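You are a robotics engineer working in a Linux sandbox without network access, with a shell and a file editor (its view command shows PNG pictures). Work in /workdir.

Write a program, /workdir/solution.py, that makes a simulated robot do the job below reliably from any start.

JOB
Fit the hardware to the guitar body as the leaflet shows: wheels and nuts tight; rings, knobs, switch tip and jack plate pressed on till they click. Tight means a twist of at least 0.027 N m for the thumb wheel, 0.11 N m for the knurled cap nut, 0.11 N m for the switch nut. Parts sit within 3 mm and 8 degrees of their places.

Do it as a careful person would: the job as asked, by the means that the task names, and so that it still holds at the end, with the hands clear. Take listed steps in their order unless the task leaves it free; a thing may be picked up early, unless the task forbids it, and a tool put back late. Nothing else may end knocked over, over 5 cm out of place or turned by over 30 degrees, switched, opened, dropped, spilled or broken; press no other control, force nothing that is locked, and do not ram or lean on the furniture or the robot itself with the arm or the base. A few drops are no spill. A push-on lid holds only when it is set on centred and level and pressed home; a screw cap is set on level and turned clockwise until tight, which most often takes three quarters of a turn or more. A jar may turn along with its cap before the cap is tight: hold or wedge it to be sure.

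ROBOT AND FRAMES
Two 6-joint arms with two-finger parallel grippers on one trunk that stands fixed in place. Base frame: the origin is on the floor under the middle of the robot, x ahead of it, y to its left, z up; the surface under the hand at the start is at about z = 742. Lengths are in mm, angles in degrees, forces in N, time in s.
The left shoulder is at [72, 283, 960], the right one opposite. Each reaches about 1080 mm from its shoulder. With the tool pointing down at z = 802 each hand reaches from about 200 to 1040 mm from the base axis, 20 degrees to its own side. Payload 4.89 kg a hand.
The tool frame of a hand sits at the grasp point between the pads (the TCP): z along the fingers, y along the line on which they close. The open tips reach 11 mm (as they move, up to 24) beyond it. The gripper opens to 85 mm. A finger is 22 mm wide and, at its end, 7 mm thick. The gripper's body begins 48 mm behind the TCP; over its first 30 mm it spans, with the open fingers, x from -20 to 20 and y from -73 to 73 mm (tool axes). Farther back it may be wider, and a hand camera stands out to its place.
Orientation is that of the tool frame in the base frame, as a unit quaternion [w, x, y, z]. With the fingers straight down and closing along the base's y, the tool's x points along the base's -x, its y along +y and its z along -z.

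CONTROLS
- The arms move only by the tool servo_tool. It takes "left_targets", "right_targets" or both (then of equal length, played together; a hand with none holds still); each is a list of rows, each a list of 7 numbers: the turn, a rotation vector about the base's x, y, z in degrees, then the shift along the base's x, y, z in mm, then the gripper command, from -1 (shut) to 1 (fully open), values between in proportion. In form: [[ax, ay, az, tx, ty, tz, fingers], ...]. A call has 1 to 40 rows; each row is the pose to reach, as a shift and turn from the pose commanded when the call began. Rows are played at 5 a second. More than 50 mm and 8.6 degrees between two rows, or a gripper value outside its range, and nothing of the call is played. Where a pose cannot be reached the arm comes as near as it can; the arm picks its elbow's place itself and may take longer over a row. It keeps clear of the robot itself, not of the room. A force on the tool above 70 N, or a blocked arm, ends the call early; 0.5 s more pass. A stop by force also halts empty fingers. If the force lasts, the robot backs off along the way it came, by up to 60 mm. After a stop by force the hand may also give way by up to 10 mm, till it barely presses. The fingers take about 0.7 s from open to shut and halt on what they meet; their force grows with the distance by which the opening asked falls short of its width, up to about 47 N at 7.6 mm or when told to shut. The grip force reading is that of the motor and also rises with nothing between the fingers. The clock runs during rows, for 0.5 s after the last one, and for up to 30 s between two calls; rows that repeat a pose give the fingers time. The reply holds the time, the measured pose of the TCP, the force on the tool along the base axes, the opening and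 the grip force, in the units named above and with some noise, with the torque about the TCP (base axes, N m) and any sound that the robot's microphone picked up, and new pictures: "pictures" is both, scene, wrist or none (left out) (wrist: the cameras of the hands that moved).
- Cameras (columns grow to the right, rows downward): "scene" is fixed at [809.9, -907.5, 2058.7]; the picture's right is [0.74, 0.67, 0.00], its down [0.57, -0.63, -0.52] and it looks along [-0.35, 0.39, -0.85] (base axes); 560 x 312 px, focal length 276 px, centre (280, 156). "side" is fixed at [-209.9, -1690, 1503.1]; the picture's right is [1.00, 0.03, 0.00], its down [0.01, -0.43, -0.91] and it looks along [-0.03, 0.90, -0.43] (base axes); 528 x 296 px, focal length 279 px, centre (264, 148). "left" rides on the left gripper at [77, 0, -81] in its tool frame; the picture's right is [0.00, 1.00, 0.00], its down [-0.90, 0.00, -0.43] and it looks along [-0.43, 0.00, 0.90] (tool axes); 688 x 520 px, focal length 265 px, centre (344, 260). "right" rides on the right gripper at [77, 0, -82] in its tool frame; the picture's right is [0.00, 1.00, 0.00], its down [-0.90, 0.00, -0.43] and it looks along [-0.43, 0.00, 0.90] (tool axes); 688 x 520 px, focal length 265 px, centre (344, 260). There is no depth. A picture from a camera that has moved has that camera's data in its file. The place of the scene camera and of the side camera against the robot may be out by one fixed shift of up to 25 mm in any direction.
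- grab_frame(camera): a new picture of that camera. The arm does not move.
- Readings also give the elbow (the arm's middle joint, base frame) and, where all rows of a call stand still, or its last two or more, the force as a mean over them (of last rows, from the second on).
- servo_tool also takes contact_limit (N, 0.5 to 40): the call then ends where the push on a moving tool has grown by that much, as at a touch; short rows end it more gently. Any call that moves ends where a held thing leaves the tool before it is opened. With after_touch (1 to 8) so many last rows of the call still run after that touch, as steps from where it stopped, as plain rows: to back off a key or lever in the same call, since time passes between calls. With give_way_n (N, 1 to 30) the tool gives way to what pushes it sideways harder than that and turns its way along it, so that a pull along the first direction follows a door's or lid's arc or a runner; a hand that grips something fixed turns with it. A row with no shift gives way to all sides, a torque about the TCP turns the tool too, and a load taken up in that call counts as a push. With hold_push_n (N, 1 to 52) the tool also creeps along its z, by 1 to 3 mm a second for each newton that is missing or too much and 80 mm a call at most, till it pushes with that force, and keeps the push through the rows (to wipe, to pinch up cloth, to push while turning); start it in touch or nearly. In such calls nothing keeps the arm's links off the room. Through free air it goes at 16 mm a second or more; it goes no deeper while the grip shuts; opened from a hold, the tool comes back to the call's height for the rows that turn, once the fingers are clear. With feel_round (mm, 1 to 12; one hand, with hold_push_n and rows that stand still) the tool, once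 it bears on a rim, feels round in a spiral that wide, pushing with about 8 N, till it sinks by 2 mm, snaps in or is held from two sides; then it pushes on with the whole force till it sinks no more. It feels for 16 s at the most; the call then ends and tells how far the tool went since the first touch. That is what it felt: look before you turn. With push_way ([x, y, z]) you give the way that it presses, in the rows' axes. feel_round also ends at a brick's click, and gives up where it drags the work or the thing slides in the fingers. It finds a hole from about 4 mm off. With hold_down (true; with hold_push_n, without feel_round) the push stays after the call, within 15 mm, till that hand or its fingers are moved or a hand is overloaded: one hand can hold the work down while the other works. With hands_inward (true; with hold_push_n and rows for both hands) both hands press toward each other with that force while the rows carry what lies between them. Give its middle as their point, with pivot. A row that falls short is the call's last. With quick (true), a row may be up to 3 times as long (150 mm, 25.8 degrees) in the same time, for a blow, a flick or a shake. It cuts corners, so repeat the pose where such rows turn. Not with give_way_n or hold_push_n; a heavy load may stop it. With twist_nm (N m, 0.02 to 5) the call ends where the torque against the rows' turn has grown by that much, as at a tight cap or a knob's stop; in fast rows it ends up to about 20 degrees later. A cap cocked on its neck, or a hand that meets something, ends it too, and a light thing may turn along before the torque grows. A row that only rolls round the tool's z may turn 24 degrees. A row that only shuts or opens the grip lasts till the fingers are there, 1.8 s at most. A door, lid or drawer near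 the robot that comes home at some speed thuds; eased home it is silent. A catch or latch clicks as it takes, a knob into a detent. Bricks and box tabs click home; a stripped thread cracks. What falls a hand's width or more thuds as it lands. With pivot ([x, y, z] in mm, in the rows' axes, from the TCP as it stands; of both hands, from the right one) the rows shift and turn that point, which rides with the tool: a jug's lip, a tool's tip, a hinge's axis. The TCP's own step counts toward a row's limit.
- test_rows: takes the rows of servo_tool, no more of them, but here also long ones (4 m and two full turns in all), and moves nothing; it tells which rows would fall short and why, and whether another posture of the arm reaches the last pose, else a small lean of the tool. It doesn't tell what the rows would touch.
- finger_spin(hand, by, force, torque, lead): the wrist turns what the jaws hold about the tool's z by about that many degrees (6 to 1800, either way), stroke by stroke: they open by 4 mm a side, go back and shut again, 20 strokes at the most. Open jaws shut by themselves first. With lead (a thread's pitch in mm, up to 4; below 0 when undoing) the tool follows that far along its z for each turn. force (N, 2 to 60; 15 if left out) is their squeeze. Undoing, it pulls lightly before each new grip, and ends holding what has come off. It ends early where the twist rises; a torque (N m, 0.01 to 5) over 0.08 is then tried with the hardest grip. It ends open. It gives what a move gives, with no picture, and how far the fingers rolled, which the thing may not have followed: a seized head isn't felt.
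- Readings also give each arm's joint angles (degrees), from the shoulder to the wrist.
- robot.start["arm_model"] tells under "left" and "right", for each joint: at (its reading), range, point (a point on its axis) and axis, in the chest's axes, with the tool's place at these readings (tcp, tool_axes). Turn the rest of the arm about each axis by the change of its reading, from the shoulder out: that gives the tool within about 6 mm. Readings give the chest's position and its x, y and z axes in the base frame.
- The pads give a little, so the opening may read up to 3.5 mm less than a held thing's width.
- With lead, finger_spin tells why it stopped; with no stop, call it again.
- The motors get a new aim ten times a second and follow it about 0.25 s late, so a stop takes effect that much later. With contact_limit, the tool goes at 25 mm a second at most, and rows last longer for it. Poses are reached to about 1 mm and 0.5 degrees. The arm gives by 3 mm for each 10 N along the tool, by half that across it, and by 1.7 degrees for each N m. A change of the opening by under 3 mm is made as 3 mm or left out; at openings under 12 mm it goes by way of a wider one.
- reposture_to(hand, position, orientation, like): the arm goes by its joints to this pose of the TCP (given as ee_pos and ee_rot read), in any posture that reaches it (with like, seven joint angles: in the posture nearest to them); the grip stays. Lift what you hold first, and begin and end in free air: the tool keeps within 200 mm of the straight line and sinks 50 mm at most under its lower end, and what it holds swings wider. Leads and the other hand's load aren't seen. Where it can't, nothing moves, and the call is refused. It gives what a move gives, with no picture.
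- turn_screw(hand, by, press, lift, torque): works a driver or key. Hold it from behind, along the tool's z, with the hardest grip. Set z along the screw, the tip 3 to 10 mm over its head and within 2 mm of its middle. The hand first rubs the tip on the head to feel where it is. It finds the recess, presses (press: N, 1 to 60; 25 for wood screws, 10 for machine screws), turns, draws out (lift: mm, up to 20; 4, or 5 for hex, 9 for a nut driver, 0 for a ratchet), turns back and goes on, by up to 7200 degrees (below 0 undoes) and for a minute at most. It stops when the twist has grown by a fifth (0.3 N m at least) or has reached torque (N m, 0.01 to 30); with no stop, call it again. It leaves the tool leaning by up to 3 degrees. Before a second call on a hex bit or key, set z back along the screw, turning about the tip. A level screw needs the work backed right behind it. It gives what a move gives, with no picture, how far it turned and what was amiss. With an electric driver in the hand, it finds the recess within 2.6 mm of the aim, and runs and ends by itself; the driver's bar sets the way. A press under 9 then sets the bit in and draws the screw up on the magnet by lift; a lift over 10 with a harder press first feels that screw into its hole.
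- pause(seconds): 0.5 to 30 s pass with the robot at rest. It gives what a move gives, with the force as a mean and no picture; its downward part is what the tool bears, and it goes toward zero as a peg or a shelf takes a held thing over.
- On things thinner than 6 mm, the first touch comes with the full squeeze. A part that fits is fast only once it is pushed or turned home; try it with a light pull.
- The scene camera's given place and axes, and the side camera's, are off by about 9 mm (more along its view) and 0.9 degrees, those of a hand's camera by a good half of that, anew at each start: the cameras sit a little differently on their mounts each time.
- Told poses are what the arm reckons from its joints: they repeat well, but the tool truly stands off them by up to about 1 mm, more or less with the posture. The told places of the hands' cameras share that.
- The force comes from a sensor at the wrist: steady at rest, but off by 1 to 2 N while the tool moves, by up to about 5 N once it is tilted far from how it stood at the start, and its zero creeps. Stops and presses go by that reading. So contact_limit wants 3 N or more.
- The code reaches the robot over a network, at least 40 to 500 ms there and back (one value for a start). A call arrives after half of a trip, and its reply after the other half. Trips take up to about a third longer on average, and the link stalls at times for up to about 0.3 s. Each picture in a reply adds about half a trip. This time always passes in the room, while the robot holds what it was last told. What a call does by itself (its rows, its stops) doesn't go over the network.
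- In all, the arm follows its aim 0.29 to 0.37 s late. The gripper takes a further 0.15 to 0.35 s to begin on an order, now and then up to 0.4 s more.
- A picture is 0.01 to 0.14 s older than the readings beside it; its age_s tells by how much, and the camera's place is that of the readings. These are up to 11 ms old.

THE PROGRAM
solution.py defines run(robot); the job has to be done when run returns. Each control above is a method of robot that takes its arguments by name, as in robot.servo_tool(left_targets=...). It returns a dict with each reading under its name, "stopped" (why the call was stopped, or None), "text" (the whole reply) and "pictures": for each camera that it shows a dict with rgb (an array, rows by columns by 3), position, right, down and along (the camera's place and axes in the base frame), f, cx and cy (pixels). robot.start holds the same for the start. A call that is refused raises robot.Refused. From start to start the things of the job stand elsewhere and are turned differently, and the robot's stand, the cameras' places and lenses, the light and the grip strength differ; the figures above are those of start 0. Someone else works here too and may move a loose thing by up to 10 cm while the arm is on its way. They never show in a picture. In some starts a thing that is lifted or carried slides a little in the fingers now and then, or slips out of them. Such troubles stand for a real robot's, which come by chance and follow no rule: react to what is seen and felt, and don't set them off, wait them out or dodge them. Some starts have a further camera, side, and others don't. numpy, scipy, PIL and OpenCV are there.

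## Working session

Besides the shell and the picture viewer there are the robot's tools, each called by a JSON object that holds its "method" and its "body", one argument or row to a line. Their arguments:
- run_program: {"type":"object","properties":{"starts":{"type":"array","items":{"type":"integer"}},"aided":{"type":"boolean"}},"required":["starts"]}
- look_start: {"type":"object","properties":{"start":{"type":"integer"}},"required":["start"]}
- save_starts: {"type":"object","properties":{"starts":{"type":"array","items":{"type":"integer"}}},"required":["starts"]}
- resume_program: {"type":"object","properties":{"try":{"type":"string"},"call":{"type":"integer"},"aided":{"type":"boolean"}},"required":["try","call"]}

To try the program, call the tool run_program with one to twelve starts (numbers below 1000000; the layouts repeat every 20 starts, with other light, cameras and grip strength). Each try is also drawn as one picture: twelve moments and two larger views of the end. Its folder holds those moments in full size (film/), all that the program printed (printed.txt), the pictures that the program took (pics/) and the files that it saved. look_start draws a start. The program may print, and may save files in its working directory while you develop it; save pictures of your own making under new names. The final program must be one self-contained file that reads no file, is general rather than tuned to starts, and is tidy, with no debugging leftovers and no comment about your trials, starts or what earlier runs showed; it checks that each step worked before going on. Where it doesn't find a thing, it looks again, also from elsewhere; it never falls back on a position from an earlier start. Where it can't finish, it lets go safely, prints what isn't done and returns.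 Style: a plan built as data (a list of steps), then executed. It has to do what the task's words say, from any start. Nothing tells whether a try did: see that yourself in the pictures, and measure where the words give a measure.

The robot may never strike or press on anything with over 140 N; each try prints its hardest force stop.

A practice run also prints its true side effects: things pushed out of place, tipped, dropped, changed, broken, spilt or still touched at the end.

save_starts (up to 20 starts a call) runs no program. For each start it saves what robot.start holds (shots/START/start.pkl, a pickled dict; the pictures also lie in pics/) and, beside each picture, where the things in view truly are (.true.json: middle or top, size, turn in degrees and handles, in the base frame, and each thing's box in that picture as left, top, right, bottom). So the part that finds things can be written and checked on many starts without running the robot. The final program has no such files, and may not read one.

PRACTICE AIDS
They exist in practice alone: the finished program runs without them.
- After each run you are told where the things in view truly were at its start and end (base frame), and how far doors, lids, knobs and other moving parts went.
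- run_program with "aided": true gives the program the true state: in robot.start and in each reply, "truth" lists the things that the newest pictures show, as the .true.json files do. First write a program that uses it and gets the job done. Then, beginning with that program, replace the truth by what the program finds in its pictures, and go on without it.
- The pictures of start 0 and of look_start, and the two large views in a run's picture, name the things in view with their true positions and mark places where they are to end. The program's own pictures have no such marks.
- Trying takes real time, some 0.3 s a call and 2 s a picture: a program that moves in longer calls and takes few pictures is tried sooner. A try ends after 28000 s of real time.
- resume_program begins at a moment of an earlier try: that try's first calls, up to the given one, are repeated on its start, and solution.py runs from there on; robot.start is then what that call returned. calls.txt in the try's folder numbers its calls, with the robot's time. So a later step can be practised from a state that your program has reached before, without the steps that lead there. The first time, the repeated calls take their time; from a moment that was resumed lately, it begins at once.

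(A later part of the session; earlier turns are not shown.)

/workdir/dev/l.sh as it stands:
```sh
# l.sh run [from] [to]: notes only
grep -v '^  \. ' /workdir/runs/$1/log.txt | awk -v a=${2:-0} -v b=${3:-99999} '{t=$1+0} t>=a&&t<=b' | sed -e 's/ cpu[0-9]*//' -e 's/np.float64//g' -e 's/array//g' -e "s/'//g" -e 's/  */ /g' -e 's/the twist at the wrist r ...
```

```bash
cd /workdir && cat src/60_bench.py src/65_locate.py src/70_grasp.py
```

```text
# ---------------------------------------------------------------- the bench

class Part:
    """A part of the plan: its pose if that is known, where it was last seen, the grasps tried, and if it is fitted."""

    def __init__(self, step, shape, home):
        self.step, self.shape, self.name = step, shape, step.kind.name
        self.put(home, bool(step.kind.rack))
        self.fitted, self.attempts, self.tried, self.missed = False, 0, [], []

    def put(self, frame, is_sure=True):
        self.pose, self.last_seen = frame if is_sure else None, apply(frame, self.shape.middle)

    def lose(self):
        """Forgets the pose, since the part was not to be had there."""
        self.pose = None
        self.missed.append(self.last_seen)

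    def doubt(self, point):
        return 0.07 * sum(length(point - miss) < 15 for miss in self.missed)


class Bench:
    """What is known of the bench, and the hands' ways over it."""

    def __init__(self, robot):
        self.robot = robot
        self.arms = [Arm(robot, side) for side in ('right', 'left')]
        self.workers, self.parts = [], []
        self.scale, self.body, self.board = USUAL_SCALE, None, None

    def set_body(self, body, scale):
        """Takes the body, as it lies at the start, for the measure of the whole bench."""
        self.body, self.scale = body, scale
        self.board = shift(*body[:3, 3]) @ turn(Z * heading(body)) @ shift(-0.4, 4 * scale, -BODY_THICKNESS * scale)

    def home(self, step):
        """The pose of the step's part where it is kept."""
        return self.board @ shift(*self.scale * np.array([*step.home, -min([0] + [p.low for p in step.kind.rack])]))

    def is_racked(self, part):
        is_known = bool(part.step.kind.rack) and part.pose is not None
        return is_known and length((part.pose - self.home(part.step))[:3, 3]) < 5

    def place(self, step, height):
        """The pose of the step's part over its place on the body, with its foot at that height."""
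        return self.body @ shift(*self.scale * np.array([*step.place, height])) @ turn(90 * Z)

    def misfit(self, part):
        """How far the part is beside its place and above its seat, and by how much it is turned from it."""
        local = inverse(self.place(part.step, part.step.seat)) @ part.pose
        period = 360 / (part.step.kind.turns or 360)
        turned = abs((heading(local) + period / 2) % period - period / 2)
        return length(local[:2, 3]), local[2, 3], max(lean(local), turned)

    def things(self, without=None):
        """The corners of the pins, racks and known parts, leaving out one part and whatever it is threaded on."""
        solids = [(self.body @ scaling(self.scale), pin) for pin in BODY_PINS]
        for part in self.parts:
            solids.append((self.home(part.step) @ scaling(self.scale), part.step.kind.rack))
            if part.pose is not None and part is not without:
                solids.append((part.pose, part.shape.filled))
        things = [apply(frame, prism.corners()) for frame, prisms in solids for prism in prisms]
        return [thing for thing in things if not without or length((thing.mean(0) - without.last_seen)[:2]) > 3]

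    def furniture(self, prisms):
        table = self.board @ shift(z=BOARD.low * self.scale)
        return [apply(table, prism.corners()) for prism in prisms]

    def landmarks(self):
        """The corners of all that a search might mistake for a part."""
        return self.things() + self.furniture(EASEL) + [apply(self.body, self.scale * body_loops()[-1])]

    def relief(self, without=None):
        return Relief(self.board, self.body, self.scale, self.things(without) + self.furniture(EASEL + NEIGHBOURS))

    def pitfalls(self, points):
        """How many of the points lie where a part that slipped would be hard to get back."""
        on_body, on_table = (apply(inverse(frame), points) * (1, 1, 0) - Z for frame in (self.body, self.board))
        filled = [part.step.place for part in self.parts if part.fitted]
        risks = [cavity.distance(on_body / self.scale) < 22 for cavity in CAVITIES if cavity[5:7] not in filled]
        risks += [np.abs(on_table[:, 1]) > TABLE.half_y - 45, on_table[:, 0] < TABLE.x - TABLE.half_x + 70,
                  (on_table[:, 0] > 115) & (np.abs(on_table[:, 1]) < 230)]
        return np.any(risks, axis=0).sum()

    def route(self, arm, goal, margin):
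        """Poses that lead the hand to the goal, over or round whatever stands on the way."""
        relief = self.relief()
        start, end = arm.aim[:3, 3], goal[:3, 3]
        load = apply(arm.hold, arm.part.shape.points) if arm.part else np.empty((0, 3))
        width = max(arm.width, arm.fingers)
        best = (np.inf, None)
        for berth, bulge in itertools.product((20, 8), (0, 50, -50, 100, -100, 160, -160, 240, -240)):
            distance, risk = np.hypot(length(end - start), 2.2 * bulge), 10 * (20 - berth)
            if distance + risk > best[0]:
                continue
            turns = arm.turning(arm.aim, goal, int(distance / (1.5 * margin + 6)) + 1)
            share = np.linspace(0, 1, len(turns))[:, None]
            line = start + share * (end - start) + bulge * np.sin(np.pi * share) * unit(np.cross(Z, end - start))
            path = [pose(frame[:3, :3], point) for frame, point in zip(turns, line)]
            rise = [margin - relief.room(np.vstack([arm.body_points(tool, width), apply(tool, load)]), margin, berth)
                    for tool in path]
            apart = np.abs(np.subtract.outer(*[np.arange(len(path))] * 2))
            rise = np.max(np.maximum(rise - 25 * np.maximum(apart - 1, 0), 0), axis=1)
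            path = [nudged(tool, Z * up) for tool, up in zip(path, rise)]
            slack = min(map(arm.slack, path))
            cost = length(np.diff([start, *(tool[:3, 3] for tool in path), end], axis=0)).sum()
            cost += risk + 5 * max(25 - slack, 0) + (50 * self.pitfalls(line) if arm.part else 0)
            if cost < best[0] and slack > min(arm.slack(arm.aim), 0) - 5:
                best = cost, path[:1] * (2 if rise[0] else 0) + path[1:] + (path[-1:] + [goal]) * bool(rise[-1])
        if best[1] is None:
            raise Trouble(f'the {arm.side} hand has no way there')
        return best[1]

    def travel(self, arm, goal, margin=20):
        for other in self.arms:
            if other is not arm:
                self.park(other)
        if arm.follow(self.route(arm, goal, margin), 20 if arm.part else 40, rest=2):
            raise Trouble(f'the {arm.side} hand was stopped on its way: {arm.stopped}')

    def park(self, arm):
        """Takes the hand out of the way, high on its own side."""
        goal = pose(FINGERS_DOWN[:3, :3], (450, np.copysign(560, arm.base[1]), self.board[2, 3] + 300))
        if length((goal - arm.aim)[:3, 3]) > 40:
            arm.follow(self.route(arm, goal, 20))

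    def vantage(self, arm, point, height, roll, tilt=0, leeway=150):
        """A free pose of the hand about that high over the point, or None."""
        relief = self.relief()
        span = np.arange(-leeway, leeway + 1, 25)
        offsets = np.reshape([grid(span, span, rise) for rise in (0, 30, 60)], (-1, 3))
        for offset in sorted(offsets[length(offsets) <= leeway], key=length):
            tool = shift(*(point + offset + Z * height)) @ FINGERS_DOWN
            tool = tool @ turn(Z * (roll - arm.posture(tool)[1])) @ shift(z=height) @ turn(X * tilt) @ shift(z=-height)
            if arm.slack(tool) > 10 and relief.room(arm.body_points(tool, OPEN), 20, 20) > 20:
                return tool
        return None

    def views(self, arm, point, stances):
        """Pictures of the point from those stances, each a height, a roll and perhaps a tilt, that the arm reaches."""
        views = []
        for stance in stances:
            tool = self.vantage(arm, point, *stance)
            if tool is not None:
                arm.fingers = OPEN
                self.travel(arm, tool)
                views.append(arm.look())
        return views

    def has_clicked(self):
        return any('snap' in arm.heard for arm in self.arms)

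    def nearest_worker(self, point):
        return min(self.workers, key=lambda arm: length(point - arm.base))


# ---------------------------------------------------------------- looking for the body and the parts

BODY_STANCES = [(90, -135), (70, -45), (90, 0, 28), (90, 0, -28), (90, 45), (70, 135)]

# Where on the board the hand goes to look a zone over, and its roll there.
SIDE_ZONE = [(-110, 270, 0), (-110, 410, 0), (60, 340, 0), (210, 410, 0), (210, 310, -60)]
MIDDLE_ZONE = [(-150, 0, 0), (-130, 150, -45), (0, 200, -90), (110, 180, -120), (90, 30, -150)]
ZONES = [np.multiply(zone, (1, side, side)) for zone in (SIDE_ZONE, MIDDLE_ZONE) for side in (1, -1)]

SURE, LIKELY, FAINT = 0.42, 0.34, 0.25


def find_body(bench):
    """Finds the guitar body, and on it corrects the places of the hands' cameras."""
    arms = {arm.side: arm for arm in bench.arms}
    views = [View(picture, arms.get(name)) for name, picture in bench.robot.start['pictures'].items() if name != 'side']
    for _ in range(3):
        bench.set_body(spot_body(views, (400, 0, 797), 1000, 7, range(0, 360, 5), [USUAL_SCALE])[1], USUAL_SCALE)
        views = []
        for arm in bench.arms:
            overview = bench.views(arm, apply(bench.body, (30, 0, 0)), [(190, 0)])
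            if overview and not views:
                overview[0].remount(arm.mount, 30)
                bench.set_body(spot_body_again(bench, overview, np.arange(0.86, 1.1, 0.03)), USUAL_SCALE)
            if overview:
                views += overview + bench.views(arm, apply(bench.body, (-30, 40, 0)), BODY_STANCES)
        if views:
            body, scale, mounts, support = calibrate(views, bench.body)
            if support > 0.35:
                bench.set_body(body, scale)
                for side, mount in mounts.items():
                    arms[side].mount = mount
                    bench.workers.append(arms[side])
                return
        views = views[:1] + [View(bench.robot.grab_frame(camera='scene')['pictures']['scene'])]
    raise Trouble('the guitar body was not found')


def spot_body_again(bench, views, scales):
    return spot_body(views, bench.body[:3, 3], 260, 3, heading(bench.body) + np.arange(-12, 13, 1.5), scales)[1]


def follow_body(bench, views):
    """Corrects the body's pose, since it slides easily, and with it those of the parts on it."""
    def refit(guess, relief):
        values, supports = align(BodyModel(bench.scale), views, lambda values, _: nudged(guess, values[:3], values[3:]),
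                                 (3, 3, 0.3, 0.05, 0.05, 2), (6, 5, 4, 3, 2, 1.5, 1, 0.8), relief=relief)
        note('body', values, np.concatenate(supports).mean())  # dev
        return np.concatenate(supports).mean(), nudged(guess, values[:3], values[3:])

    fits = [refit(bench.body, bench.relief())]
    if fits[0][0] < 0.5:
        fits.append(refit(spot_body_again(bench, views, [bench.scale]), None))
    support, body = max(fits, key=lambda fit: fit[0])
    if support < 0.3:
        raise Trouble('the guitar body is not where it was')
    bench.body = body
    for part in bench.parts:
        if part.fitted:
            part.put(bench.place(part.step, part.step.seat))


def follow_board(bench, views):
    """Corrects the board's pose, and with it those of the parts on their racks."""
    def placing(values, _=None):
        return nudged(bench.board, values * (1, 1, 0), values * Z)

    racked = [part for part in bench.parts if bench.is_racked(part)]
    values, _ = align(Solid([BOARD], bench.scale, 4), views, placing, (2, 2, 0.3), (4, 3, 2, 1.5, 1),
                      relief=bench.relief())
    bench.board = placing(values)
    for part in racked:
        part.put(pose(part.pose[:3, :3], bench.home(part.step)[:3, 3]))


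def close_views(bench, arm, point, roll):
    return bench.views(arm, point, [(60, roll - np.copysign(90, roll)), (60, roll)])


def confirm(bench, part, views, good=FAINT):
    """Corrects the part's pose by close views of it, or forgets the pose if they show that it isn't there."""
    relief, shape = bench.relief(part), part.shape
    frame = shape.polish(views, relief, part.pose)
    score = shape.score(views, relief, frame) - 0.02 * max(length((frame - part.pose)[:3, 3]) - 3, 0)
    note('inspect', part, score, part.pose, frame, views)  # dev
    part.pose = None
    if score > good:
        part.put(frame)
    return score > good


def look_below(bench, part):
    """Looks whether the part has come down on its rack or on its place, if it was last seen right above that.

    A faint sign of a nut will do, as the fingers then feel whether it is there.
    """
    step, last_seen, views = part.step, part.last_seen, []
    good = (FAINT if step.finish == 'screw' else SURE) + part.doubt(last_seen)
    for frame in [bench.home(step)] + [bench.place(step, height) for height in (step.meets, step.rests, step.seat)]:
        if length((frame[:3, 3] - last_seen)[:2]) < 12:
            views = views or close_views(bench, bench.nearest_worker(last_seen), frame[:3, 3], 45)
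            part.put(frame)
            if confirm(bench, part, views, good):
                return
    part.last_seen = last_seen


def hunt(bench, part, nearby=True):
    """Looks for a part, first round where it was last seen and then all over the bench."""
    x, y, _ = apply(inverse(bench.board), part.last_seen)
    zones = [(zone, SURE) for zone in sorted(ZONES, key=lambda zone: length(zone[:, :2].mean(0) - (x, y)))]
    if nearby:
        zones.insert(0, (np.array([(x, y, roll) for roll in (-110, 0, 110)]), LIKELY))
        look_below(bench, part)
    for leniency, (zone, good) in itertools.product((0, SURE - LIKELY), zones):
        if part.pose is None:
            comb(bench, zone, good - leniency)
    if part.pose is None:
        raise Trouble(f'the {part.name} was not found')


def comb(bench, zone, good):
    """Looks a zone over for all missing parts, and examines what may be one."""
    def accept(least):
        for score, found, frame in sorted(finds, key=lambda find: -find[0]):
            if score > least and found.pose is None:
                found.put(frame)

    views, stations = [], apply(bench.board, zone * (1, 1, 0))
    for station, roll in zip(stations, zone[:, 2]):
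        views += bench.views(bench.nearest_worker(station), station, [(140, roll)])
    leads, examined, finds = find_leads(bench, views, stations), [], []
    del views
    for _, part, point in leads:
        known = examined + [other.last_seen for other in bench.parts if other.pose is not None]
        if part.pose is None and length(np.array(known) - point).min() > 12:
            examined.append(point)
            finds.append(examine(bench, point))
            accept(SURE)
    accept(good)


def find_leads(bench, views, stations):
    """Where round the stations the views hint at a missing part, the strongest hint first."""
    relief = bench.relief()
    spots = apply(bench.board, grid(*(np.arange(*TABLE.bounds[:, k], 4) for k in (0, 1)), 0).reshape(-1, 3))
    spots = spots[(length(spots[:, None] - stations).min(1) < 150) & (relief.height(spots) < relief.above_parts)]
    spots[:, 2] = relief.ground(spots) + 8
    activity, seen = 0, 0.3
    for view in views:
        view.overlook(bench.landmarks())
        pixels = view.project(spots)
        shown = sample(view.free, pixels) & ~relief.hides(spots, view.eye)
        activity += shown * sample(cv2.GaussianBlur(length(view.ridges) ** 2 * view.open, (0, 0), 10), pixels)
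        seen += shown
    spots = spots[activity / seen >= np.percentile(activity / seen, 60)]
    leads = [(score, part, apply(frame, part.shape.middle)) for part in bench.parts if part.pose is None
             for score, frame in part.shape.search(views, relief, spots)[:4] if score > FAINT]
    note('leads', [(round(s, 2), p.name, apply(inverse(bench.board), q).round()) for s, p, q in leads])  # dev
    return sorted(leads, key=lambda lead: -lead[0])


def examine(bench, point):
    """Looks closely at the point: how likely a missing part lies there, which one, and how."""
    views = bench.views(bench.nearest_worker(point), point, [(65, -110), (65, 0), (65, 110)])
    relief = bench.relief()
    for view in views:
        view.overlook(bench.landmarks())
    finds = [(score - part.doubt(point), part, frame) for part in bench.parts if part.pose is None
             for score, frame in part.shape.readings(views, relief, point)]
    score, part, frame = max(finds, key=lambda find: find[0])  # dev
    note('examine', part, score, frame, frame, views)  # dev
    note('  others', [(round(s, 2), p.name, round(lean(f))) for s, p, f in finds])  # dev
    return max(finds, key=lambda find: find[0])


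# ---------------------------------------------------------------- choosing a grasp

# hold:   the part's pose in the hand
# bite:   how far the pads overlap the part
# direct: whether the part can be fitted without being set down first
Grasp = namedtuple('Grasp', 'cost arm tool hold width opening bite direct')

# How close the fingers come to other things, how much wider than the part they open, and what that costs.
ELBOW_ROOM = [(4, 14, 0), (1, 9, 4), (1, 5, 12)]


def closing_ways(shape, up):
    """The directions, in the part's frame, along which the fingers might close on it."""
    first = 0 if shape.kind.turns else np.degrees(np.arctan2(up[1], up[0])) + 90
    ways = [turn(Z * (first + step))[:3, 0] for step in range(0, 180, 180 // (shape.kind.turns or 12))] + [Z]
    return [side * way for way in ways for side in (1, -1)
            if abs(way @ up) < 0.6 and np.ptp(shape.hull @ way) < OPEN - 8]


def grips(part):
    """Ways to set the fingertips about the part, the plainest first: each a cost, and their pose in its frame."""
    shape, up = part.shape, part.pose[2, :3]
    found = []
    for closing in closing_ways(shape, up):
        down = unit(closing * (closing @ up) - up)
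        approaches = [(20 + abs(pitch) / 10, apply(turn(closing * pitch), down)) for pitch in range(-45, 46, 15)]
        if abs(closing[2]) < 0.5 and angle(up, Z) < 50:
            approaches.append((0, -Z))
        for cost, approach in approaches:
            sideways = np.cross(closing, approach)
            half_length, half_depth = (np.ptp(shape.hull @ way) / 2 for way in (sideways, approach))
            depths = (min(half_depth, 6), 5 - half_depth) if cost else (shape.middle[2] - shape.tips,)
            for offset, depth in itertools.product(7 * np.arange(-6, 7), depths):
                if abs(offset) < (half_length + 6 if shape.kind.turns else 8):
                    tips = shape.middle + offset * sideways + depth * approach
                    found.append((cost + abs(offset) / 2, pose(np.c_[sideways, closing, approach], tips)))
    return sorted(found, key=lambda grip: grip[0])


def bite(shape, closing, hold, width):
    """How far the lesser of the two pads overlaps its side of the part."""
    points, across = apply(hold, shape.skin), (shape.skin - shape.middle) @ closing
    inside = np.minimum(11 - np.abs(points[:, 0]), tip_depth(width) - points[:, 2])
    return min(inside[side * across > width / 2 - 0.8].max(initial=-9) for side in (1, -1))


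def is_alike(tool, other):
    between = inverse(tool) @ other
    return length(between[:3, 3]) < 10 and abs(between[1, 1]) > 0.9 and between[2, 2] > 0.99


def choose_grasp(bench, part, arms):
    """The best way for one of these arms to take the part, or None."""
    relief, shape, best, least = bench.relief(part), part.shape, None, np.inf
    sways = [0] if bench.is_racked(part) else [0, 12, -12]
    for (cost, tips), arm, sway in itertools.product(grips(part), arms, sways):
        cost += abs(sway) + 3 * (arm is not bench.nearest_worker(part.last_seen))
        if cost >= least:
            continue
        width = np.ptp(shape.hull @ tips[:3, 1])
        deepest = part.pose @ tips @ turn(X * sway) @ shift(z=-tip_depth(width))
        if min(arm.slack(deepest), arm.slack(nudged(deepest, 25 * Z))) < 0:
            continue
        for margin, play, price in ELBOW_ROOM:
            opening = min(width + play, OPEN)
            back = max(0.4 - hand_room(relief, arm, deepest, (width, opening), margin), 0) / -deepest[2, 2]
            tool, hold = deepest @ shift(z=-back), shift(z=back + tip_depth(width)) @ inverse(tips)
            overlap = bite(shape, tips[:3, 1], inverse(tool) @ part.pose, width)
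            share = overlap / np.clip(0.7 * shape.thickness, 3.3, 4)
            total = cost + price + 100 * max(1 - share, 0) + back / 2 + abs(arm.posture(tool)[1]) / 60
            total += 25 * sum(is_alike(tool, other) for other in part.tried)
            if share < 0.55 or total >= least or any(
                    hand_room(relief, arm, tool @ shift(z=-way), (opening,), margin) < 0 for way in (0, 8, 16, 28)):
                continue
            direct = not sway and placing(bench, relief, arm, part, hold) is not None
            total += 0 if direct else 30 + rightings(shape, tool, hold, width)[0][0]
            if total < least:
                best, least = Grasp(total, arm, tool, hold, width, opening, overlap, direct), total
    return best


def hand_room(relief, arm, tool, widths, margin):
    return min(relief.room(arm.body_points(tool, width), margin, 20 if margin > 1 else 8) for width in widths)


def overhang(shape, hold):
    """How far beside the middle of the pads the middle of the held part lies."""
    return abs(apply(hold, shape.middle)[0])


def placing(bench, relief, arm, part, hold):
    """How the part, held so, is best turned about its z on its place; None if the hand can't bring it there."""
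    step, shape = part.step, part.shape
    by_corners = shape.kind.turns and np.abs(hold[1, :shape.kind.turns // 2]).max() < 0.99
    if angle(hold[:3, 2], -Z) > 14 or by_corners or overhang(shape, hold) > 30:
        return None
    options, may_fall = [], np.clip(step.meets - step.seat - 3, 0, 7) * (step.finish != 'screw')
    for yaw in np.arange(0, 360, 360 / (shape.kind.turns or 12)):
        tool = bench.place(step, step.seat) @ turn(Z * yaw) @ inverse(hold)
        rooms = [hand_room(relief, arm, tool, (shape.across, shape.across + 7), margin) for margin in (1, 4)]
        if min(arm.slack(tool), arm.slack(nudged(tool, 40 * Z))) > 0 and rooms[0] > -may_fall:
            wanted = SCREWING_ROLL if step.finish == 'screw' else 0
            options.append((abs(arm.posture(tool)[1] - wanted) + 20 * (rooms[0] - rooms[1]), yaw))
    return turn(Z * min(options)[1]) if options else None


def needs_gap(shape, hold):
    """Whether the part is too long to be righted by its ends, so that a finger has to come out from under it."""
    return shape.kind in (TAILPIECE, BRIDGE) and angle(hold[:3, 2], -Z) > 60


def rightings(shape, tool, hold, width):
    """Ways to lean the hand so that the part ends more upright once it is let go, each with its cost, the best first."""
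    apart, over_gap = angle(hold[:3, 2], -Z), needs_gap(shape, hold)
    axis = unit(np.cross(-Z, hold[:3, 2])) if apart < 170 else X if over_gap else -Y
    slants = np.unique(np.minimum(np.arange(0, 66 if over_gap else 56, 5), apart))
    options = []
    for leaning in [pose(tool[:3, :3])] + [FINGERS_DOWN @ turn(-axis * slant) for slant in slants]:
        frame = leaning @ hold
        hand_low = min((hand_points(round(opening)) @ leaning[2, :3]).min() for opening in (width, width + 5))
        part_low = apply(frame, shape.hull)[:, 2].min()
        fall = 0 if over_gap else max(part_low - hand_low, 0)
        quarters = np.searchsorted((35, 137), angle(frame[2, :3] / np.ptp(shape.hull, axis=0), Z))
        settled = shape.across / 2 if quarters == 1 else shape.middle[2]
        tumble = max(fall + apply(frame, shape.middle)[2] - part_low - settled - 7, 0)
        options.append((60 * quarters + 0.4 * abs(lean(frame) - 90 * quarters) + 3 * fall + 15 * tumble, leaning))
    return sorted(options, key=lambda option: option[0])


def stands(bench, relief, arm):
    """How the held part might be set down, the roomiest and nearest first: each a leaning, a point and a turn."""
    leanings = [leaning for _, leaning in rightings(arm.part.shape, arm.aim, arm.hold, arm.width)]
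    if needs_gap(arm.part.shape, arm.hold):
        gaps = [bench.home(step)[:3, 3] for step in PLAN if step.kind in (TAILPIECE, BRIDGE)]
        gaps.append(apply(bench.body, bench.scale * CAVITIES[0].y * Y))
        return itertools.product(leanings[:4], gaps, (0, 180, 15, -15, 165, 195))
    spots = apply(bench.board, grid(np.arange(-120, 121, 20), np.arange(-380, 381, 20), 0).reshape(-1, 3))
    crowding = sum(np.clip(relief.height(spots, margin) - spots[:, 2], 0, 50) for margin in (20, 40, 60, 80))
    spots = spots[np.argsort(crowding + 0.15 * length(spots - arm.aim[:3, 3]))]
    return itertools.product(leanings[:1], spots, range(0, 360, 45))


def free_spots(bench, arm):
    """Poses of the hand in which it can set its part down where it can be taken up again."""
    part, relief = arm.part, bench.relief()
    place = bench.place(part.step, part.step.seat + 25) @ FINGERS_DOWN
    fitters = [worker for worker in bench.workers if worker.slack(place) > 0]
    berth = 5 if needs_gap(part.shape, arm.hold) else 20
    for leaning, spot, yaw in stands(bench, relief, arm):
        lengthwise = (inverse(bench.board) @ leaning @ arm.hold)[:2, 1]
        tool = turn(Z * (yaw + np.degrees(np.arctan2(*lengthwise)))) @ leaning
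        points = apply(tool @ arm.hold, part.shape.points)
        centre = (points.mean(0) + tool[:3, 2] * tip_depth(arm.width)) / 2
        offset = spot - (*centre[:2], points[:, 2].min())
        tool, points = nudged(tool, offset), points + offset
        is_level = relief.ground(spot + 1.5 * (points - spot)).min() > bench.board[2, 3] - 1
        if not is_level or relief.height(points, berth).max() > spot[2] + 1:
            continue
        again = pose(FINGERS_DOWN[:3, :3], spot + 25 * Z)
        if any(fitter.slack(again) > 20 and hand_room(relief, fitter, again, (50,), 8) > berth - 20 for fitter in fitters):
            if arm.slack(tool) > 20 and hand_room(relief, arm, nudged(tool, 15 * Z), (arm.width + 7,), 4) > 10:
                yield tool


def best_spot(bench, arm):
    """Of some free spots, the one from which the part is best taken up again."""
    def effort(tool):
        lying = copy.copy(arm.part)
        lying.put(lying.shape.squared(tool @ arm.hold))
        grasp = choose_grasp(bench, lying, [arm])
        return grasp.cost if grasp else np.inf

    tools = list(itertools.islice(free_spots(bench, arm), 6))
    if not tools:
        raise Trouble(f'there is no free spot for the {arm.part.name}')
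    is_awkward = lean(tools[0] @ arm.hold) > 45 and not needs_gap(arm.part.shape, arm.hold)
    return min(tools, key=effort) if is_awkward else tools[0]


def tracks(bench, relief, part):
    """Ways along which the part can be slid to where a hand gets at it, as shifts, the nearest goal first."""
    start, feet = part.last_seen, apply(part.pose, part.shape.feet + part.shape.middle)
    if part.step.kind is WASHER:
        goals = [apply(frame, bench.scale * np.array(corner)) - start for frame, corner
                 in [(bench.body, BODY_CORNER), *zip(itertools.repeat(bench.board), BOARD_CORNERS)]]
    else:
        goals = [turn(Z * way)[:3, 0] * far for way in range(0, 360, 30) for far in (20, 40, 70)]
        goals = [goal for goal in goals if relief.clearance(feet + goal, 14) > -1]
    bends, shares = grid(*[np.arange(-180, 181, 15)] * 2, 0).reshape(-1, 1, 3), np.linspace(0, 1, 30)[:, None]
    for goal in sorted(np.reshape(goals, (-1, 3)) * (1, 1, 0), key=length)[:6]:
        ways = np.concatenate([bends * shares, bends + (goal - bends) * shares], axis=1)
        close, grazing = (relief.clearance(feet + ways[:, :, None], margin) < -1 for margin in (4, 0))
        walled = relief.height(start + ways, 24) > start[2] + 20
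        costs = np.sum(length(np.diff(ways, axis=1)) * (1 + 3 * close + 3 * walled)[:, 1:], axis=1)
        barred = grazing & (length(ways) > 8) | (relief.ground(start + ways) < relief.ground(start) - 1)
        yield from [ways[k] for k in np.argsort(costs) if not barred[k].any()][:2]


def choose_slide(bench, part):
    """An arm, the pose in which its shut fingers stand on the part, and a track along which they can slide it."""
    relief, arm = bench.relief(part), bench.nearest_worker(part.last_seen)
    top = (*part.last_seen[:2], apply(part.pose, part.shape.hull)[:, 2].max() + tip_depth(SHUT))
    lengthwise = np.degrees(np.arctan2(part.pose[1, 1], part.pose[0, 1]))
    for track, offset, yaw in itertools.product(tracks(bench, relief, part), (0, 8), range(0, 360, 30)):
        tool = shift(*top) @ turn(Z * (lengthwise + yaw)) @ FINGERS_DOWN @ shift(offset)
        if all(arm.slack(each) > 5 and hand_room(relief, arm, each, (SHUT,), 1) > 0
               for each in (nudged(tool, move) for move in [25 * Z, *track[::2], track[-1] + 25 * Z])):
            return arm, tool, track
    part.lose()
    raise Trouble(f'no hand can get at the {part.name}')
```

```bash
cd /workdir && cat src/80_fit.py src/90_plan.py dev/hook.py
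```

```text
# ---------------------------------------------------------------- handling the parts

SCREWING_ROLL = -75
ATTEMPTS = 14


def take(bench, part, grasp):
    """Closes the hand on the part."""
    arm = grasp.arm
    part.tried.append(grasp.tool)
    arm.fingers = grasp.opening
    bench.travel(arm, grasp.tool @ shift(z=-30), 8)
    arm.follow([grasp.tool], 2.5, rest=2, contact_limit=5)
    if length((arm.tool - grasp.tool)[:3, 3]) > 3:
        raise Trouble(f'the hand met something on its way down to the {part.name}')
    short = (inverse(arm.tool) @ grasp.tool)[:3, 3]
    arm.set_fingers(SHUT)
    note('took', part.name, arm.width, grasp.width, grasp.cost, grasp.direct, short, 'bite', grasp.bite, 'lean', round(angle(grasp.tool[:3, 2], -Z)), 'off', round(overhang(part.shape, grasp.hold)))  # dev
    part.pose = None
    if not -2.5 < arm.width - grasp.width < (2.5 if grasp.direct else 5):
        part.lose()
        raise Trouble(f'the hand did not get hold of the {part.name}')
    arm.part, arm.hold = part, nudged(grasp.hold, short * (1, 0, 1))
    ease(arm)


def lift(arm):
    """Lifts the held part clear, unless something hangs on it."""
    part, start = arm.part, arm.aim
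    if arm.move_by(15 * Z, stride=3, rest=2, contact_limit=9) or arm.force[2] < -5:
        arm.follow([start], 2)
        let_go(arm)
        raise Trouble(f'the {part.name} did not come up by itself')


def ease(arm):
    """Takes the push off the hand."""
    for _ in range(3):
        if arm.force[2] > 4:
            arm.move_by(0.33 * arm.force[2] * Z, stride=8, rest=1)


def let_go(arm, is_sure=True):
    """Opens the fingers a little, notes where their part then is, if that is sure, and draws the hand back."""
    ease(arm)
    if arm.part:
        arm.part.put(arm.tool @ arm.hold, is_sure)
    arm.part = None
    if arm.fingers == SHUT:
        arm.set_fingers(arm.width + 7)
    arm.follow([arm.aim @ shift(z=-25)], 8)


def set_down(bench, arm):
    """Sets the held part down on a free spot, more upright than it lay."""
    tool = best_spot(bench, arm)
    lift(arm)
    unturned = pose(arm.aim[:3, :3], tool[:3, 3] + 25 * Z)
    if arm.slack(unturned) > 25 and hand_room(bench.relief(), arm, unturned, (arm.width,), 8) > -20:
        bench.travel(arm, unturned, 8)
    bench.travel(arm, nudged(tool, 15 * Z), 8)
    arm.follow([nudged(tool, -Z)], 1.5, contact_limit=3)
    arm.move_by(1.5 * Z)
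    let_go(arm, lean(arm.tool @ arm.hold) < 3)


def slide(bench, part):
    """Slides the part, with the fingertips on its top, to where it can be taken."""
    arm, tool, track = choose_slide(bench, part)
    bench.travel(arm, nudged(tool, 25 * Z), 8)
    arm.set_fingers(SHUT)
    arm.follow([nudged(tool, -5 * Z)], 1.5, contact_limit=4)
    arm.push_down(5)
    start = arm.tool
    arm.follow([nudged(arm.aim, move) for move in track[29::30]], 5, rest=2, hold_push_n=5, push_way=[0, 0, -1])
    note('slid', part.name, (arm.tool - start)[:3, 3], track[-1], arm.force, arm.stopped)  # dev
    part.put(nudged(part.pose, (arm.tool - start)[:3, 3] * (1, 1, 0)))
    arm.move_by(25 * Z, stride=4)


def size_up(bench, part):
    """Looks closely at the part with the hand that suits it best, and chooses the grasp."""
    grasp = choose_grasp(bench, part, bench.workers)
    arm = grasp.arm if grasp else bench.nearest_worker(part.last_seen)
    views = close_views(bench, arm, part.last_seen, arm.posture(grasp.tool)[1] if grasp else 45)
    follow_board(bench, views)
    if not confirm(bench, part, views):
        part.lose()
        raise Trouble(f'the {part.name} is not where it was')
    return choose_grasp(bench, part, [arm])


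def check_hold(arm, view):
    """Corrects the part's pose in the hand if it has slid between the pads."""
    shape = arm.part.shape

    def slid(values):
        return shape.moved(arm.hold, (values[0], 0, values[1]), values[2] * Y)

    values, supports = align(shape, [view], lambda values, _: arm.tool @ slid(values), (1.5, 1.5, 4),
                             (4, 3, 3, 2, 2, 1.5, 1, 1))
    before, after = (view.project(apply(arm.tool @ hold, shape.hull)) for hold in (arm.hold, slid(values)))
    note('hold', arm.part, supports[0].mean(), arm.tool @ arm.hold, arm.tool @ slid(values), [view], values, length(after - before).mean().round(1))  # dev
    if length(after - before).mean() > 2:
        arm.hold = slid(values)


def foot_height(bench, frame):
    """How high a part's foot is above the body's top, at scale 1."""
    return (inverse(bench.body) @ frame)[2, 3] / bench.scale


def insert(bench, arm):
    """Brings the held part over its place, lets it down onto it, and lets go."""
    part, step = arm.part, arm.part.step
    turned = placing(bench, bench.relief(), arm, part, arm.hold)

    def tool(height):
        return bench.place(step, height) @ turned @ inverse(arm.hold)

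    def foot():
        return foot_height(bench, arm.tool @ arm.hold)

    if turned is None:
        raise Trouble(f'the {part.name} sits badly in the hand')
    lift(arm)
    bench.travel(arm, tool(step.meets + 9), 8)
    view = arm.look()
    follow_body(bench, [view])
    check_hold(arm, view)
    room = hand_room(bench.relief(), arm, tool(step.seat), (arm.width, arm.width + 7), 0)
    lowest = step.seat + max(0.8 - room, -1)
    arm.follow([tool(step.meets + 3)], 3, rest=2, contact_limit=5)
    note('over', (inverse(tool(step.meets + 3)) @ arm.tool)[:3, 3])  # dev
    arm.follow([tool(lowest)], 1.5, contact_limit=4)
    note('down', foot(), step.meets, step.rests, lowest)  # dev
    for force in (7, 9):
        if foot() > max(step.rests, lowest) + 2:
            arm.push_down(force)
            note('pushed', foot())  # dev
    if foot() > step.meets - 1.5 > step.rests:
        arm.push_down(8, feel_round=3)
        note('felt', foot(), (inverse(tool(0)) @ arm.tool)[:2, 3], arm.stopped)  # dev
    if foot() > max(step.rests, lowest) + 3.5 and (step.finish != 'press' or foot() > step.meets - 1.5):
        raise Trouble(f'the {part.name} did not go onto its place')
    for force in (12, 18, 24):
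        if step.finish == 'press' and room > 0.5 and overhang(part.shape, arm.hold) < 4 and not bench.has_clicked():
            arm.push_down(force)
            note('press', force, foot(), arm.heard)  # dev
    let_go(arm)


def square_hold(part):
    """The part's pose in a hand that has it upright and by its middle."""
    return shift(z=tip_depth(part.shape.across)) @ inverse(pose(np.c_[Y, X, -Z], part.shape.tips * Z))


def reach_over(bench, arm, part, opening):
    """Brings the empty hand over the part on its place; gives the hand's pose with the TCP on the body's top there."""
    step, hold = part.step, square_hold(part)
    turned = placing(bench, bench.relief(part), arm, part, hold)
    if turned is None:
        raise Trouble(f'the {arm.side} hand does not reach the place of the {part.name}')
    bench.travel(arm, bench.place(step, foot_height(bench, part.pose) + 25) @ turned @ inverse(hold), 4)
    follow_body(bench, [arm.look()])
    arm.set_fingers(opening)
    return bench.place(step, 0) @ turned @ pose(hold[:3, :3].T)


def lay(bench, arm, part):
    """A part that only lies on its place needs nothing more."""


def press(bench, arm, part):
    """Presses on the part's top with the fingertips, ever harder, until it has clicked."""
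    if bench.has_clicked():
        return
    opening = part.shape.across - 8
    top = part.shape.hull[:, 2].max() + tip_depth(opening)
    tool = nudged(reach_over(bench, arm, part, opening), Z * (part.step.seat * bench.scale + top))
    arm.follow([nudged(tool, -5 * Z)], 1.5, contact_limit=4)
    for force in (12, 22, 32, 42, 52):
        if not bench.has_clicked():
            arm.push_down(force)
            note('press top', force, (inverse(tool) @ arm.tool)[:3, 3], arm.heard)  # dev
    ease(arm)
    arm.set_fingers(arm.width + 5)
    arm.move_by(25 * Z, stride=8)
    if not bench.has_clicked():
        raise Trouble(f'the {part.name} did not click')


def screw(bench, arm, part):
    """Runs the part down its thread until the twist shows, twice over, that it is tight.

    The fingers stay as low as they will be at the end, so that they have the most of the part between them.
    """
    step, shape, was_tight = part.step, part.shape, False
    opening, height = shape.across + 8, step.seat * bench.scale + shape.tips + tip_depth(shape.across)
    tool = nudged(reach_over(bench, arm, part, opening), height * Z)
    for _ in range(10):
        arm.follow([pose(frame[:3, :3], tool[:3, 3]) for frame in arm.turning(arm.aim, tool, 1)], 2.5, contact_limit=6)
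        rolled, tight = arm.spin(150 if was_tight else 600, 1.6 * step.twist)
        note('spin', rolled, tight, arm.width - shape.across, (inverse(tool) @ arm.tool)[:3, 3], arm.stopped, arm.heard)  # dev
        if arm.width < shape.across + 3:
            arm.set_fingers(opening)
            break
        if tight and was_tight and rolled < 60:
            return let_go(arm)
        was_tight = tight
    part.lose()
    raise Trouble(f'the {part.name} did not come tight')


FINISHES = {'lay': lay, 'press': press, 'screw': screw}


def is_on_place(bench, part):
    """Whether the part is so far on its place that it only needs finishing."""
    step = part.step
    beside, above, askew = bench.misfit(part)
    highest = {'lay': 3, 'press': step.meets - step.seat - 1.5, 'screw': step.meets - step.seat + 3}[step.finish]
    return beside < 3 and above < highest and askew < (6 if step.finish == 'lay' else 15)


def check_seat(bench, arm, part):
    """Looks whether the part sits on its place, and whether those that lie loose next to it still do."""
    views = close_views(bench, arm, part.last_seen, arm.posture(arm.aim)[1])
    follow_body(bench, views)
    loose = [other for other in bench.parts if other.fitted and other.step.finish == 'lay'
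             and part.step.finish == 'press' and length(np.subtract(other.step.place, part.step.place)) < 62]
    for each in [part] + loose:
        each.put(bench.place(each.step, each.step.seat + 1))
        each.fitted = confirm(bench, each, views) and np.all(np.less(bench.misfit(each), (3, 3, 7)))
        note('misfit', each.name, each.fitted, *(bench.misfit(each) if each.pose is not None else []))  # dev
    for each in [part] + loose:
        if not each.fitted:
            raise Trouble(f'the {each.name} does not sit on its place')


def attempt(bench, part):
    """One go at a step: it ends with the part fitted, or set down where it is easier to take."""
    if part.pose is None:
        hunt(bench, part)
    grasp = None if is_on_place(bench, part) else size_up(bench, part)
    arm = grasp.arm if grasp else bench.nearest_worker(part.last_seen)
    if not is_on_place(bench, part):
        if not grasp:
            return slide(bench, part)
        take(bench, part, grasp)
        if not grasp.direct:
            return set_down(bench, arm)
        insert(bench, arm)
    FINISHES[part.step.finish](bench, arm, part)
    check_seat(bench, arm, part)


def unload(bench, arm):
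    """Sets down what the hand holds: on a free spot or, failing that, on whatever is under it."""
    with contextlib.suppress(Trouble, bench.robot.Refused):
        set_down(bench, arm)
    if arm.part:
        arm.move_by((bench.board[2, 3] - arm.aim[2, 3]) * Z, stride=1.5, contact_limit=4)
        let_go(arm, is_sure=False)


def recover(bench):
    """Frees the hands after a trouble, and sets down what they still hold."""
    for arm in bench.workers:
        ease(arm)
        if arm.part:
            unload(bench, arm)
        elif hand_room(bench.relief(), arm, arm.aim, (OPEN,), 8) < 20:
            let_go(arm)


def fit(bench, part):
    """Has one more go at a step, unless it has had enough."""
    for arm in bench.arms if part.attempts == 0 else []:
        arm.heard = ''
    part.attempts += 1
    if part.attempts > ATTEMPTS:
        raise Trouble(f'the {part.name} could not be fitted')
    try:
        recover(bench)
        note('STEP', part.name)  # dev
        attempt(bench, part)
    except (Trouble, bench.robot.Refused) as trouble:
        print(f'Trying again: {trouble}.')
        note('TROUBLE', trouble)  # dev


def withdraw(bench, arm):
    """Takes the hand out of the way."""
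    try:
        bench.park(arm)
    except (Trouble, bench.robot.Refused):
        arm.move_by(80 * Z)


# ---------------------------------------------------------------- the plan

# home:  where on the board the part is kept; place: where on the body it goes
# meets, rests, seat: the height of its foot as it meets its place, as far as it sinks by itself, and at home
# twist: how many N m make it tight
Step = namedtuple('Step', 'kind home place meets rests seat finish twist', defaults=[0])

PLAN = [
    Step(TAILPIECE, (-117.4, 310), (0, 137), 18, 3.5, 3.5, 'lay'),
    Step(WHEEL, (-125, -250), POSTS[1], 16.6, 5, 2.2, 'screw', 0.027),
    Step(WHEEL, (-125, -315), POSTS[0], 16.6, 5, 2.2, 'screw', 0.027),
    Step(BRIDGE, (-65.4, 310), (0, 95), 16.6, 7.2, 7.2, 'lay'),
    Step(CAP_NUT, (-60, -250), STUDS[1], 18, 17.5, 10.1, 'screw', 0.11),
    Step(CAP_NUT, (-60, -315), STUDS[0], 18, 17.5, 10.1, 'screw', 0.11),
    Step(SILVER_PICKUP, (6, 250), (0, 48), 0, -16, -16, 'lay'),
    Step(BLACK_PICKUP, (75, 250), (0, -12), 0, -16, -16, 'lay'),
    Step(WHITE_PICKUP, (135, 250), (0, -66), 0, -16, -16, 'lay'),
    Step(WIDE_RING, (6.5, 372.6), (0, 48), 10, 2, 0, 'press'),
    Step(NARROW_RING, (75.3, 372.6), (0, -12), 10, 2, 0, 'press'),
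    Step(NARROW_RING, (135.3, 372.6), (0, -66), 10, 2, 0, 'press'),
    Step(JACK_PLATE, (70, -380), (-86, 157), 0, -9, -14.5, 'press'),
    Step(WASHER, (-125, -380), SWITCH, 22.2, 0, 0, 'lay'),
    Step(SWITCH_NUT, (-60, -380), SWITCH, 22.2, 8.2, 1.6, 'screw', 0.11),
    Step(SWITCH_TIP, (5, -380), SWITCH, 22.2, 20, 14.5, 'press'),
    Step(CREAM_KNOB, (70, -250), OUTER_POTS[0], 14.1, 5, 3, 'press'),
    Step(CREAM_KNOB, (70, -315), OUTER_POTS[1], 14.1, 5, 3, 'press'),
    Step(BLACK_KNOB, (5, -250), INNER_POTS[0], 14.1, 5, 3, 'press'),
    Step(BLACK_KNOB, (5, -315), INNER_POTS[1], 14.1, 5, 3, 'press'),
]


def take_stock(bench):
    """Lists the parts, and looks for those that tend to lie about."""
    shapes = {kind.name: Shape(kind, bench.scale) for kind, *_ in PLAN}
    bench.parts = [Part(step, shapes[step.kind.name], bench.home(step)) for step in PLAN]
    for part in bench.parts:
        if part.step.kind is JACK_PLATE:
            confirm(bench, part, close_views(bench, bench.nearest_worker(part.last_seen), part.last_seen, 45))
        if part.pose is None:
            hunt(bench, part, nearby=False)


def run(robot):
    bench = Bench(robot)
    try:
        find_body(bench)
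        take_stock(bench)
        while waiting := [part for part in bench.parts if not part.fitted]:
            fit(bench, waiting[0])
    except (Trouble, robot.Refused) as trouble:
        print(f'Stopped: {trouble}.')
        with contextlib.suppress(Trouble, robot.Refused):
            recover(bench)
    for arm in bench.arms:
        withdraw(bench, arm)
    undone = [step.kind.name for step, part in itertools.zip_longest(PLAN, bench.parts) if not (part and part.fitted)]
    print('Not fitted: ' + ', '.join(undone) if undone else 'All parts are fitted.')


import ctypes; ctypes.CDLL('libc.so.6').mallopt(-3, 1 << 19)
import pickle as _pickle, time as _time
np.set_printoptions(precision=2, suppress=True, linewidth=200)
_LOG = open('log.txt', 'w'); _S = dict(views=0, calls=0, t=0.0, tag='', truth=[])
def note(kind, *a):
    if kind == 'read':
        arm, r = a; _S['t'] = r['time_s']
        extra = [l for l in r['text'].split('\n') if not l.startswith(('left_', 'right_', 'chest', 'time_s', 'left joints', 'right joints', 'truth', 'stops so far'))]
        print(f"  . {r['time_s']:.1f} {arm.side[0]}", arm.tool[:3, 3], turn_between(FINGERS_DOWN, arm.tool).round(1), 'F', arm.force, 'M', arm.moment, 'w', arm.width, r[arm.side + '_grip_force'], ' '.join(extra)[:300], file=_LOG, flush=True)
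    elif kind == 'view':
        v, p = a; v.name = f"v{_S['views']:03d}"; _S['views'] += 1
        d = {k: x for k, x in p.items() if k != 'rgb'}; d['png'] = cv2.imencode('.png', v.rgb, [cv2.IMWRITE_PNG_COMPRESSION, 1])[1]
        _pickle.dump(dict(picture=d, tag=_S['tag'], state='bench' in _S and (_S['bench'].body, _S['bench'].board, _S['bench'].scale, [(p.pose, p.last_seen, p.fitted) for p in _S['bench'].parts], {a.side: a.mount for a in _S['bench'].workers}), truth=_S['truth'], arm=v.arm and dict(side=v.arm.side, tool=v.arm.tool, width=v.arm.width, mount=v.arm.mount)), open(v.name + '.pkl', 'wb'))
        print('  .', v.name, 'call', _S['calls'], file=_LOG, flush=True)
    elif kind in ('inspect', 'examine', 'hold'):
        part, score, before, after, views, *more = a
        c = apply(after, part.shape.middle); ts = sorted(_S['truth'], key=lambda t: length(np.array(t.get('centre', (0, 0, 0))) - c))[:1]
        print(f"{_S['t']:.0f}s cpu{_time.process_time():.0f}", kind, part.name, [v.name for v in views], f'{score:.2f} d', (after - before)[:3, 3], f'lean {lean(after):.1f}', *more, *[(t['name'], t['centre'] - c.round(1), t['tilt']) for t in ts], file=_LOG, flush=True)
        _pickle.dump((kind, PLAN.index(part.step), _S['bench'].scale, score, before, after, [v.name for v in views], _S['bench'].body, _S['bench'].board), open('fits.pkl', 'ab'))
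    else:
        print(f"{_S['t']:.0f}s cpu{_time.process_time():.0f}", kind, *[round(float(x), 3) if isinstance(x, (float, np.floating)) else x for x in a], file=_LOG, flush=True)
class _Robot:
    def __init__(s, r): s._r = r
    def __getattr__(s, k):
        f = getattr(s._r, k)
        if k in ('start', 'Refused'): return f
        def g(**kw):
            _S['calls'] += 1
            o = f(**kw)
            if k == 'grab_frame': _S['truth'] = o.get('truth') or []
            return o
        return g
_init = Bench.__init__
def _init2(s, r): _init(s, r); _S['bench'] = s
Bench.__init__ = _init2
_run = run
def run(robot):
    _pickle.dump({k: v for k, v in robot.start.items() if k != 'pictures'}, open('start.pkl', 'wb'))
    import sys, io; out, sys.stdout = sys.stdout, io.StringIO()
    try: _run(_Robot(robot))
    finally: said, sys.stdout = sys.stdout.getvalue().splitlines(), out; print(len(said) - 1, 'troubles;', *[l[:90] for l in said if not l.startswith('Trying')])
    import resource; note('end', 'rss', resource.getrusage(0).ru_maxrss // 1000, 'views', _S['views'], 'calls', _S['calls'])
```

```bash
cd /workdir && for s in 600 602 605 608 609 616 617 618; do echo "=== $s"; sh dev/l.sh 019_start$s 0 9999 150 | grep -E "TRIAL|slid|TROUBLE" ; grep -E "70 N|too large|above" runs/019_start$s/log.txt | cut -c1-250 | head -3; done
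```

```text
=== 600
352s TRIAL tailpiece lies False
425s TRIAL tailpiece True 1
444s TRIAL Trouble(the bridge slipped out of the hand) ollow(self.route(arm, goal, margin), 20 if arm.part else 40, rest=2):
624s slid switch washer [ 15.4 -31.8 -0.1] [ 16.06 -31.82 0. ] [-0.6 0.3 4.5] None
663s TRIAL switch washer True 2
941s TRIAL switch nut True 1
=== 602
432s TRIAL tailpiece lies False
506s TRIAL tailpiece True 1
664s TRIAL bridge lies False
741s TRIAL bridge True 1
849s slid switch washer [ 12.7 -30.1 -0.2] [ 13.01 -29.26 0. ] [-0.9 0.7 3.9] None
890s TRIAL switch washer True 2
1116s TRIAL switch nut True 1
  . 880.6 r [ 597.9 -160.2  810.7] [-0.2 -0.1 -1.7] F [-0.1  0.   0.7] M [-0.02 -0.01 -0.01] w 39.3 0.1 stopped in row 1 (right hand): the force on the tool passed its limit at 70 N (the readings are from after the stop); the commanded pose is now th
=== 605
336s TRIAL tailpiece lies False
416s TRIAL tailpiece True 1
490s TRIAL bridge lies 90.0
605s TRIAL bridge True 2
701s slid switch washer [ -8.6 -31.9 -0.2] [ -8.85 -32.26 0. ] [-0.3 1.2 5.9] None
716s TROUBLE the switch washer is not where it was
869s slid switch washer [-4.8 -6.4 0.2] [ 53.08 -309.64 0. ] [ 0.4 -0.2 0.7] stopped in row 4 (right hand): the force on the tool passed its limit at 
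882s TROUBLE the switch washer is not where it was
972s slid switch washer [ 53.9 -309.4 -1.5] [ 53.94 -309.41 0. ] [-2.6 2.7 6.1] None
992s TROUBLE the switch washer is not where it was
992s TRIAL switch washer False 7
=== 608
398s TRIAL tailpiece lies False
483s TRIAL tailpiece True 1
657s TRIAL bridge lies False
746s TRIAL bridge True 1
858s slid switch washer [-38. -71.5 -0.1] [-37.88 -71.43 0. ] [0.7 0.6 3.1] None
878s TROUBLE the switch washer is not where it was
1057s slid switch washer [ -23.9 -211.6 0.2] [ -23.69 -212.18 0. ] [-1.5 0.1 4. ] None
1074s TROUBLE the switch washer is not where it was
1148s slid switch washer [ -5.5 -17.9 0.1] [ -5.43 -17.83 0. ] [-1. 1.2 5.7] None
1202s TRIAL switch washer False 7
=== 609
642s TRIAL tailpiece lies False
724s TRIAL tailpiece True 1
886s TRIAL bridge lies 90.0
1002s TRIAL bridge True 2
1106s slid switch washer [ 16.3 -29. -0.2] [ 16.26 -29.51 0. ] [-1.8 2.5 4.7] None
1147s TRIAL switch washer True 2
1390s TRIAL switch nut True 1
=== 616
199s TRIAL Trouble(there is no free spot for the tailpiece) ambda: _washer(b)):
378s TRIAL bridge lies False
458s TRIAL bridge True 1
553s slid switch washer [ 17.7 -30. 0.1] [ 17.99 -30.03 0. ] [-1.6 0.7 5.6] None
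590s TRIAL switch washer True 2
798s TRIAL switch nut True 1
=== 617
375s TRIAL tailpiece lies False
459s TRIAL tailpiece True 1
623s TRIAL bridge lies False
688s TROUBLE the bridge slipped out of the hand
769s TRIAL bridge True 2
867s TROUBLE the hand did not get hold of the switch washer
960s slid switch washer [ -75.5 -164.7 0. ] [ -75.91 -164.64 0. ] [0.5 0.5 6.2] None
973s TROUBLE the switch washer is not where it was
1034s TROUBLE the hand did not get hold of the switch washer
1103s TROUBLE the hand did not get hold of the switch washer
1170s TROUBLE the hand did not get hold of the switch washer
1252s slid switch washer [-10.7 -8.1 0.2] [-10.5 -7.77 0. ] [0.5 1.5 5.4] None
1254s TRIAL switch washer False 7
=== 618
366s TRIAL tailpiece lies False
442s TRIAL tailpiece True 1
607s TRIAL bridge lies False
689s TRIAL bridge True 1
795s slid switch washer [ -53. -139.2 0.1] [ -53.26 -139.41 0. ] [-0.5 1.9 3.5] None
812s TROUBLE the switch washer is not where it was
886s slid switch washer [ -5.8 -15.5 0.4] [ -6.44 -15.88 0. ] [0. 2.3 5.3] None
920s TROUBLE the hand did not get hold of the switch washer
1002s TRIAL switch washer True 5
1278s TRIAL switch nut True 1
  . 920.0 r [ 483.3 -365.3  772.2] [  0.1   0.1 -28.5] F [ 0.1 -0.5 -0.2] M [0.06 0.   0.01] w 0.0 34.8 stopped in row 1 (right hand): the force on the tool passed its limit at 70 N (the readings are from after the stop); the commanded pose is now th
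```

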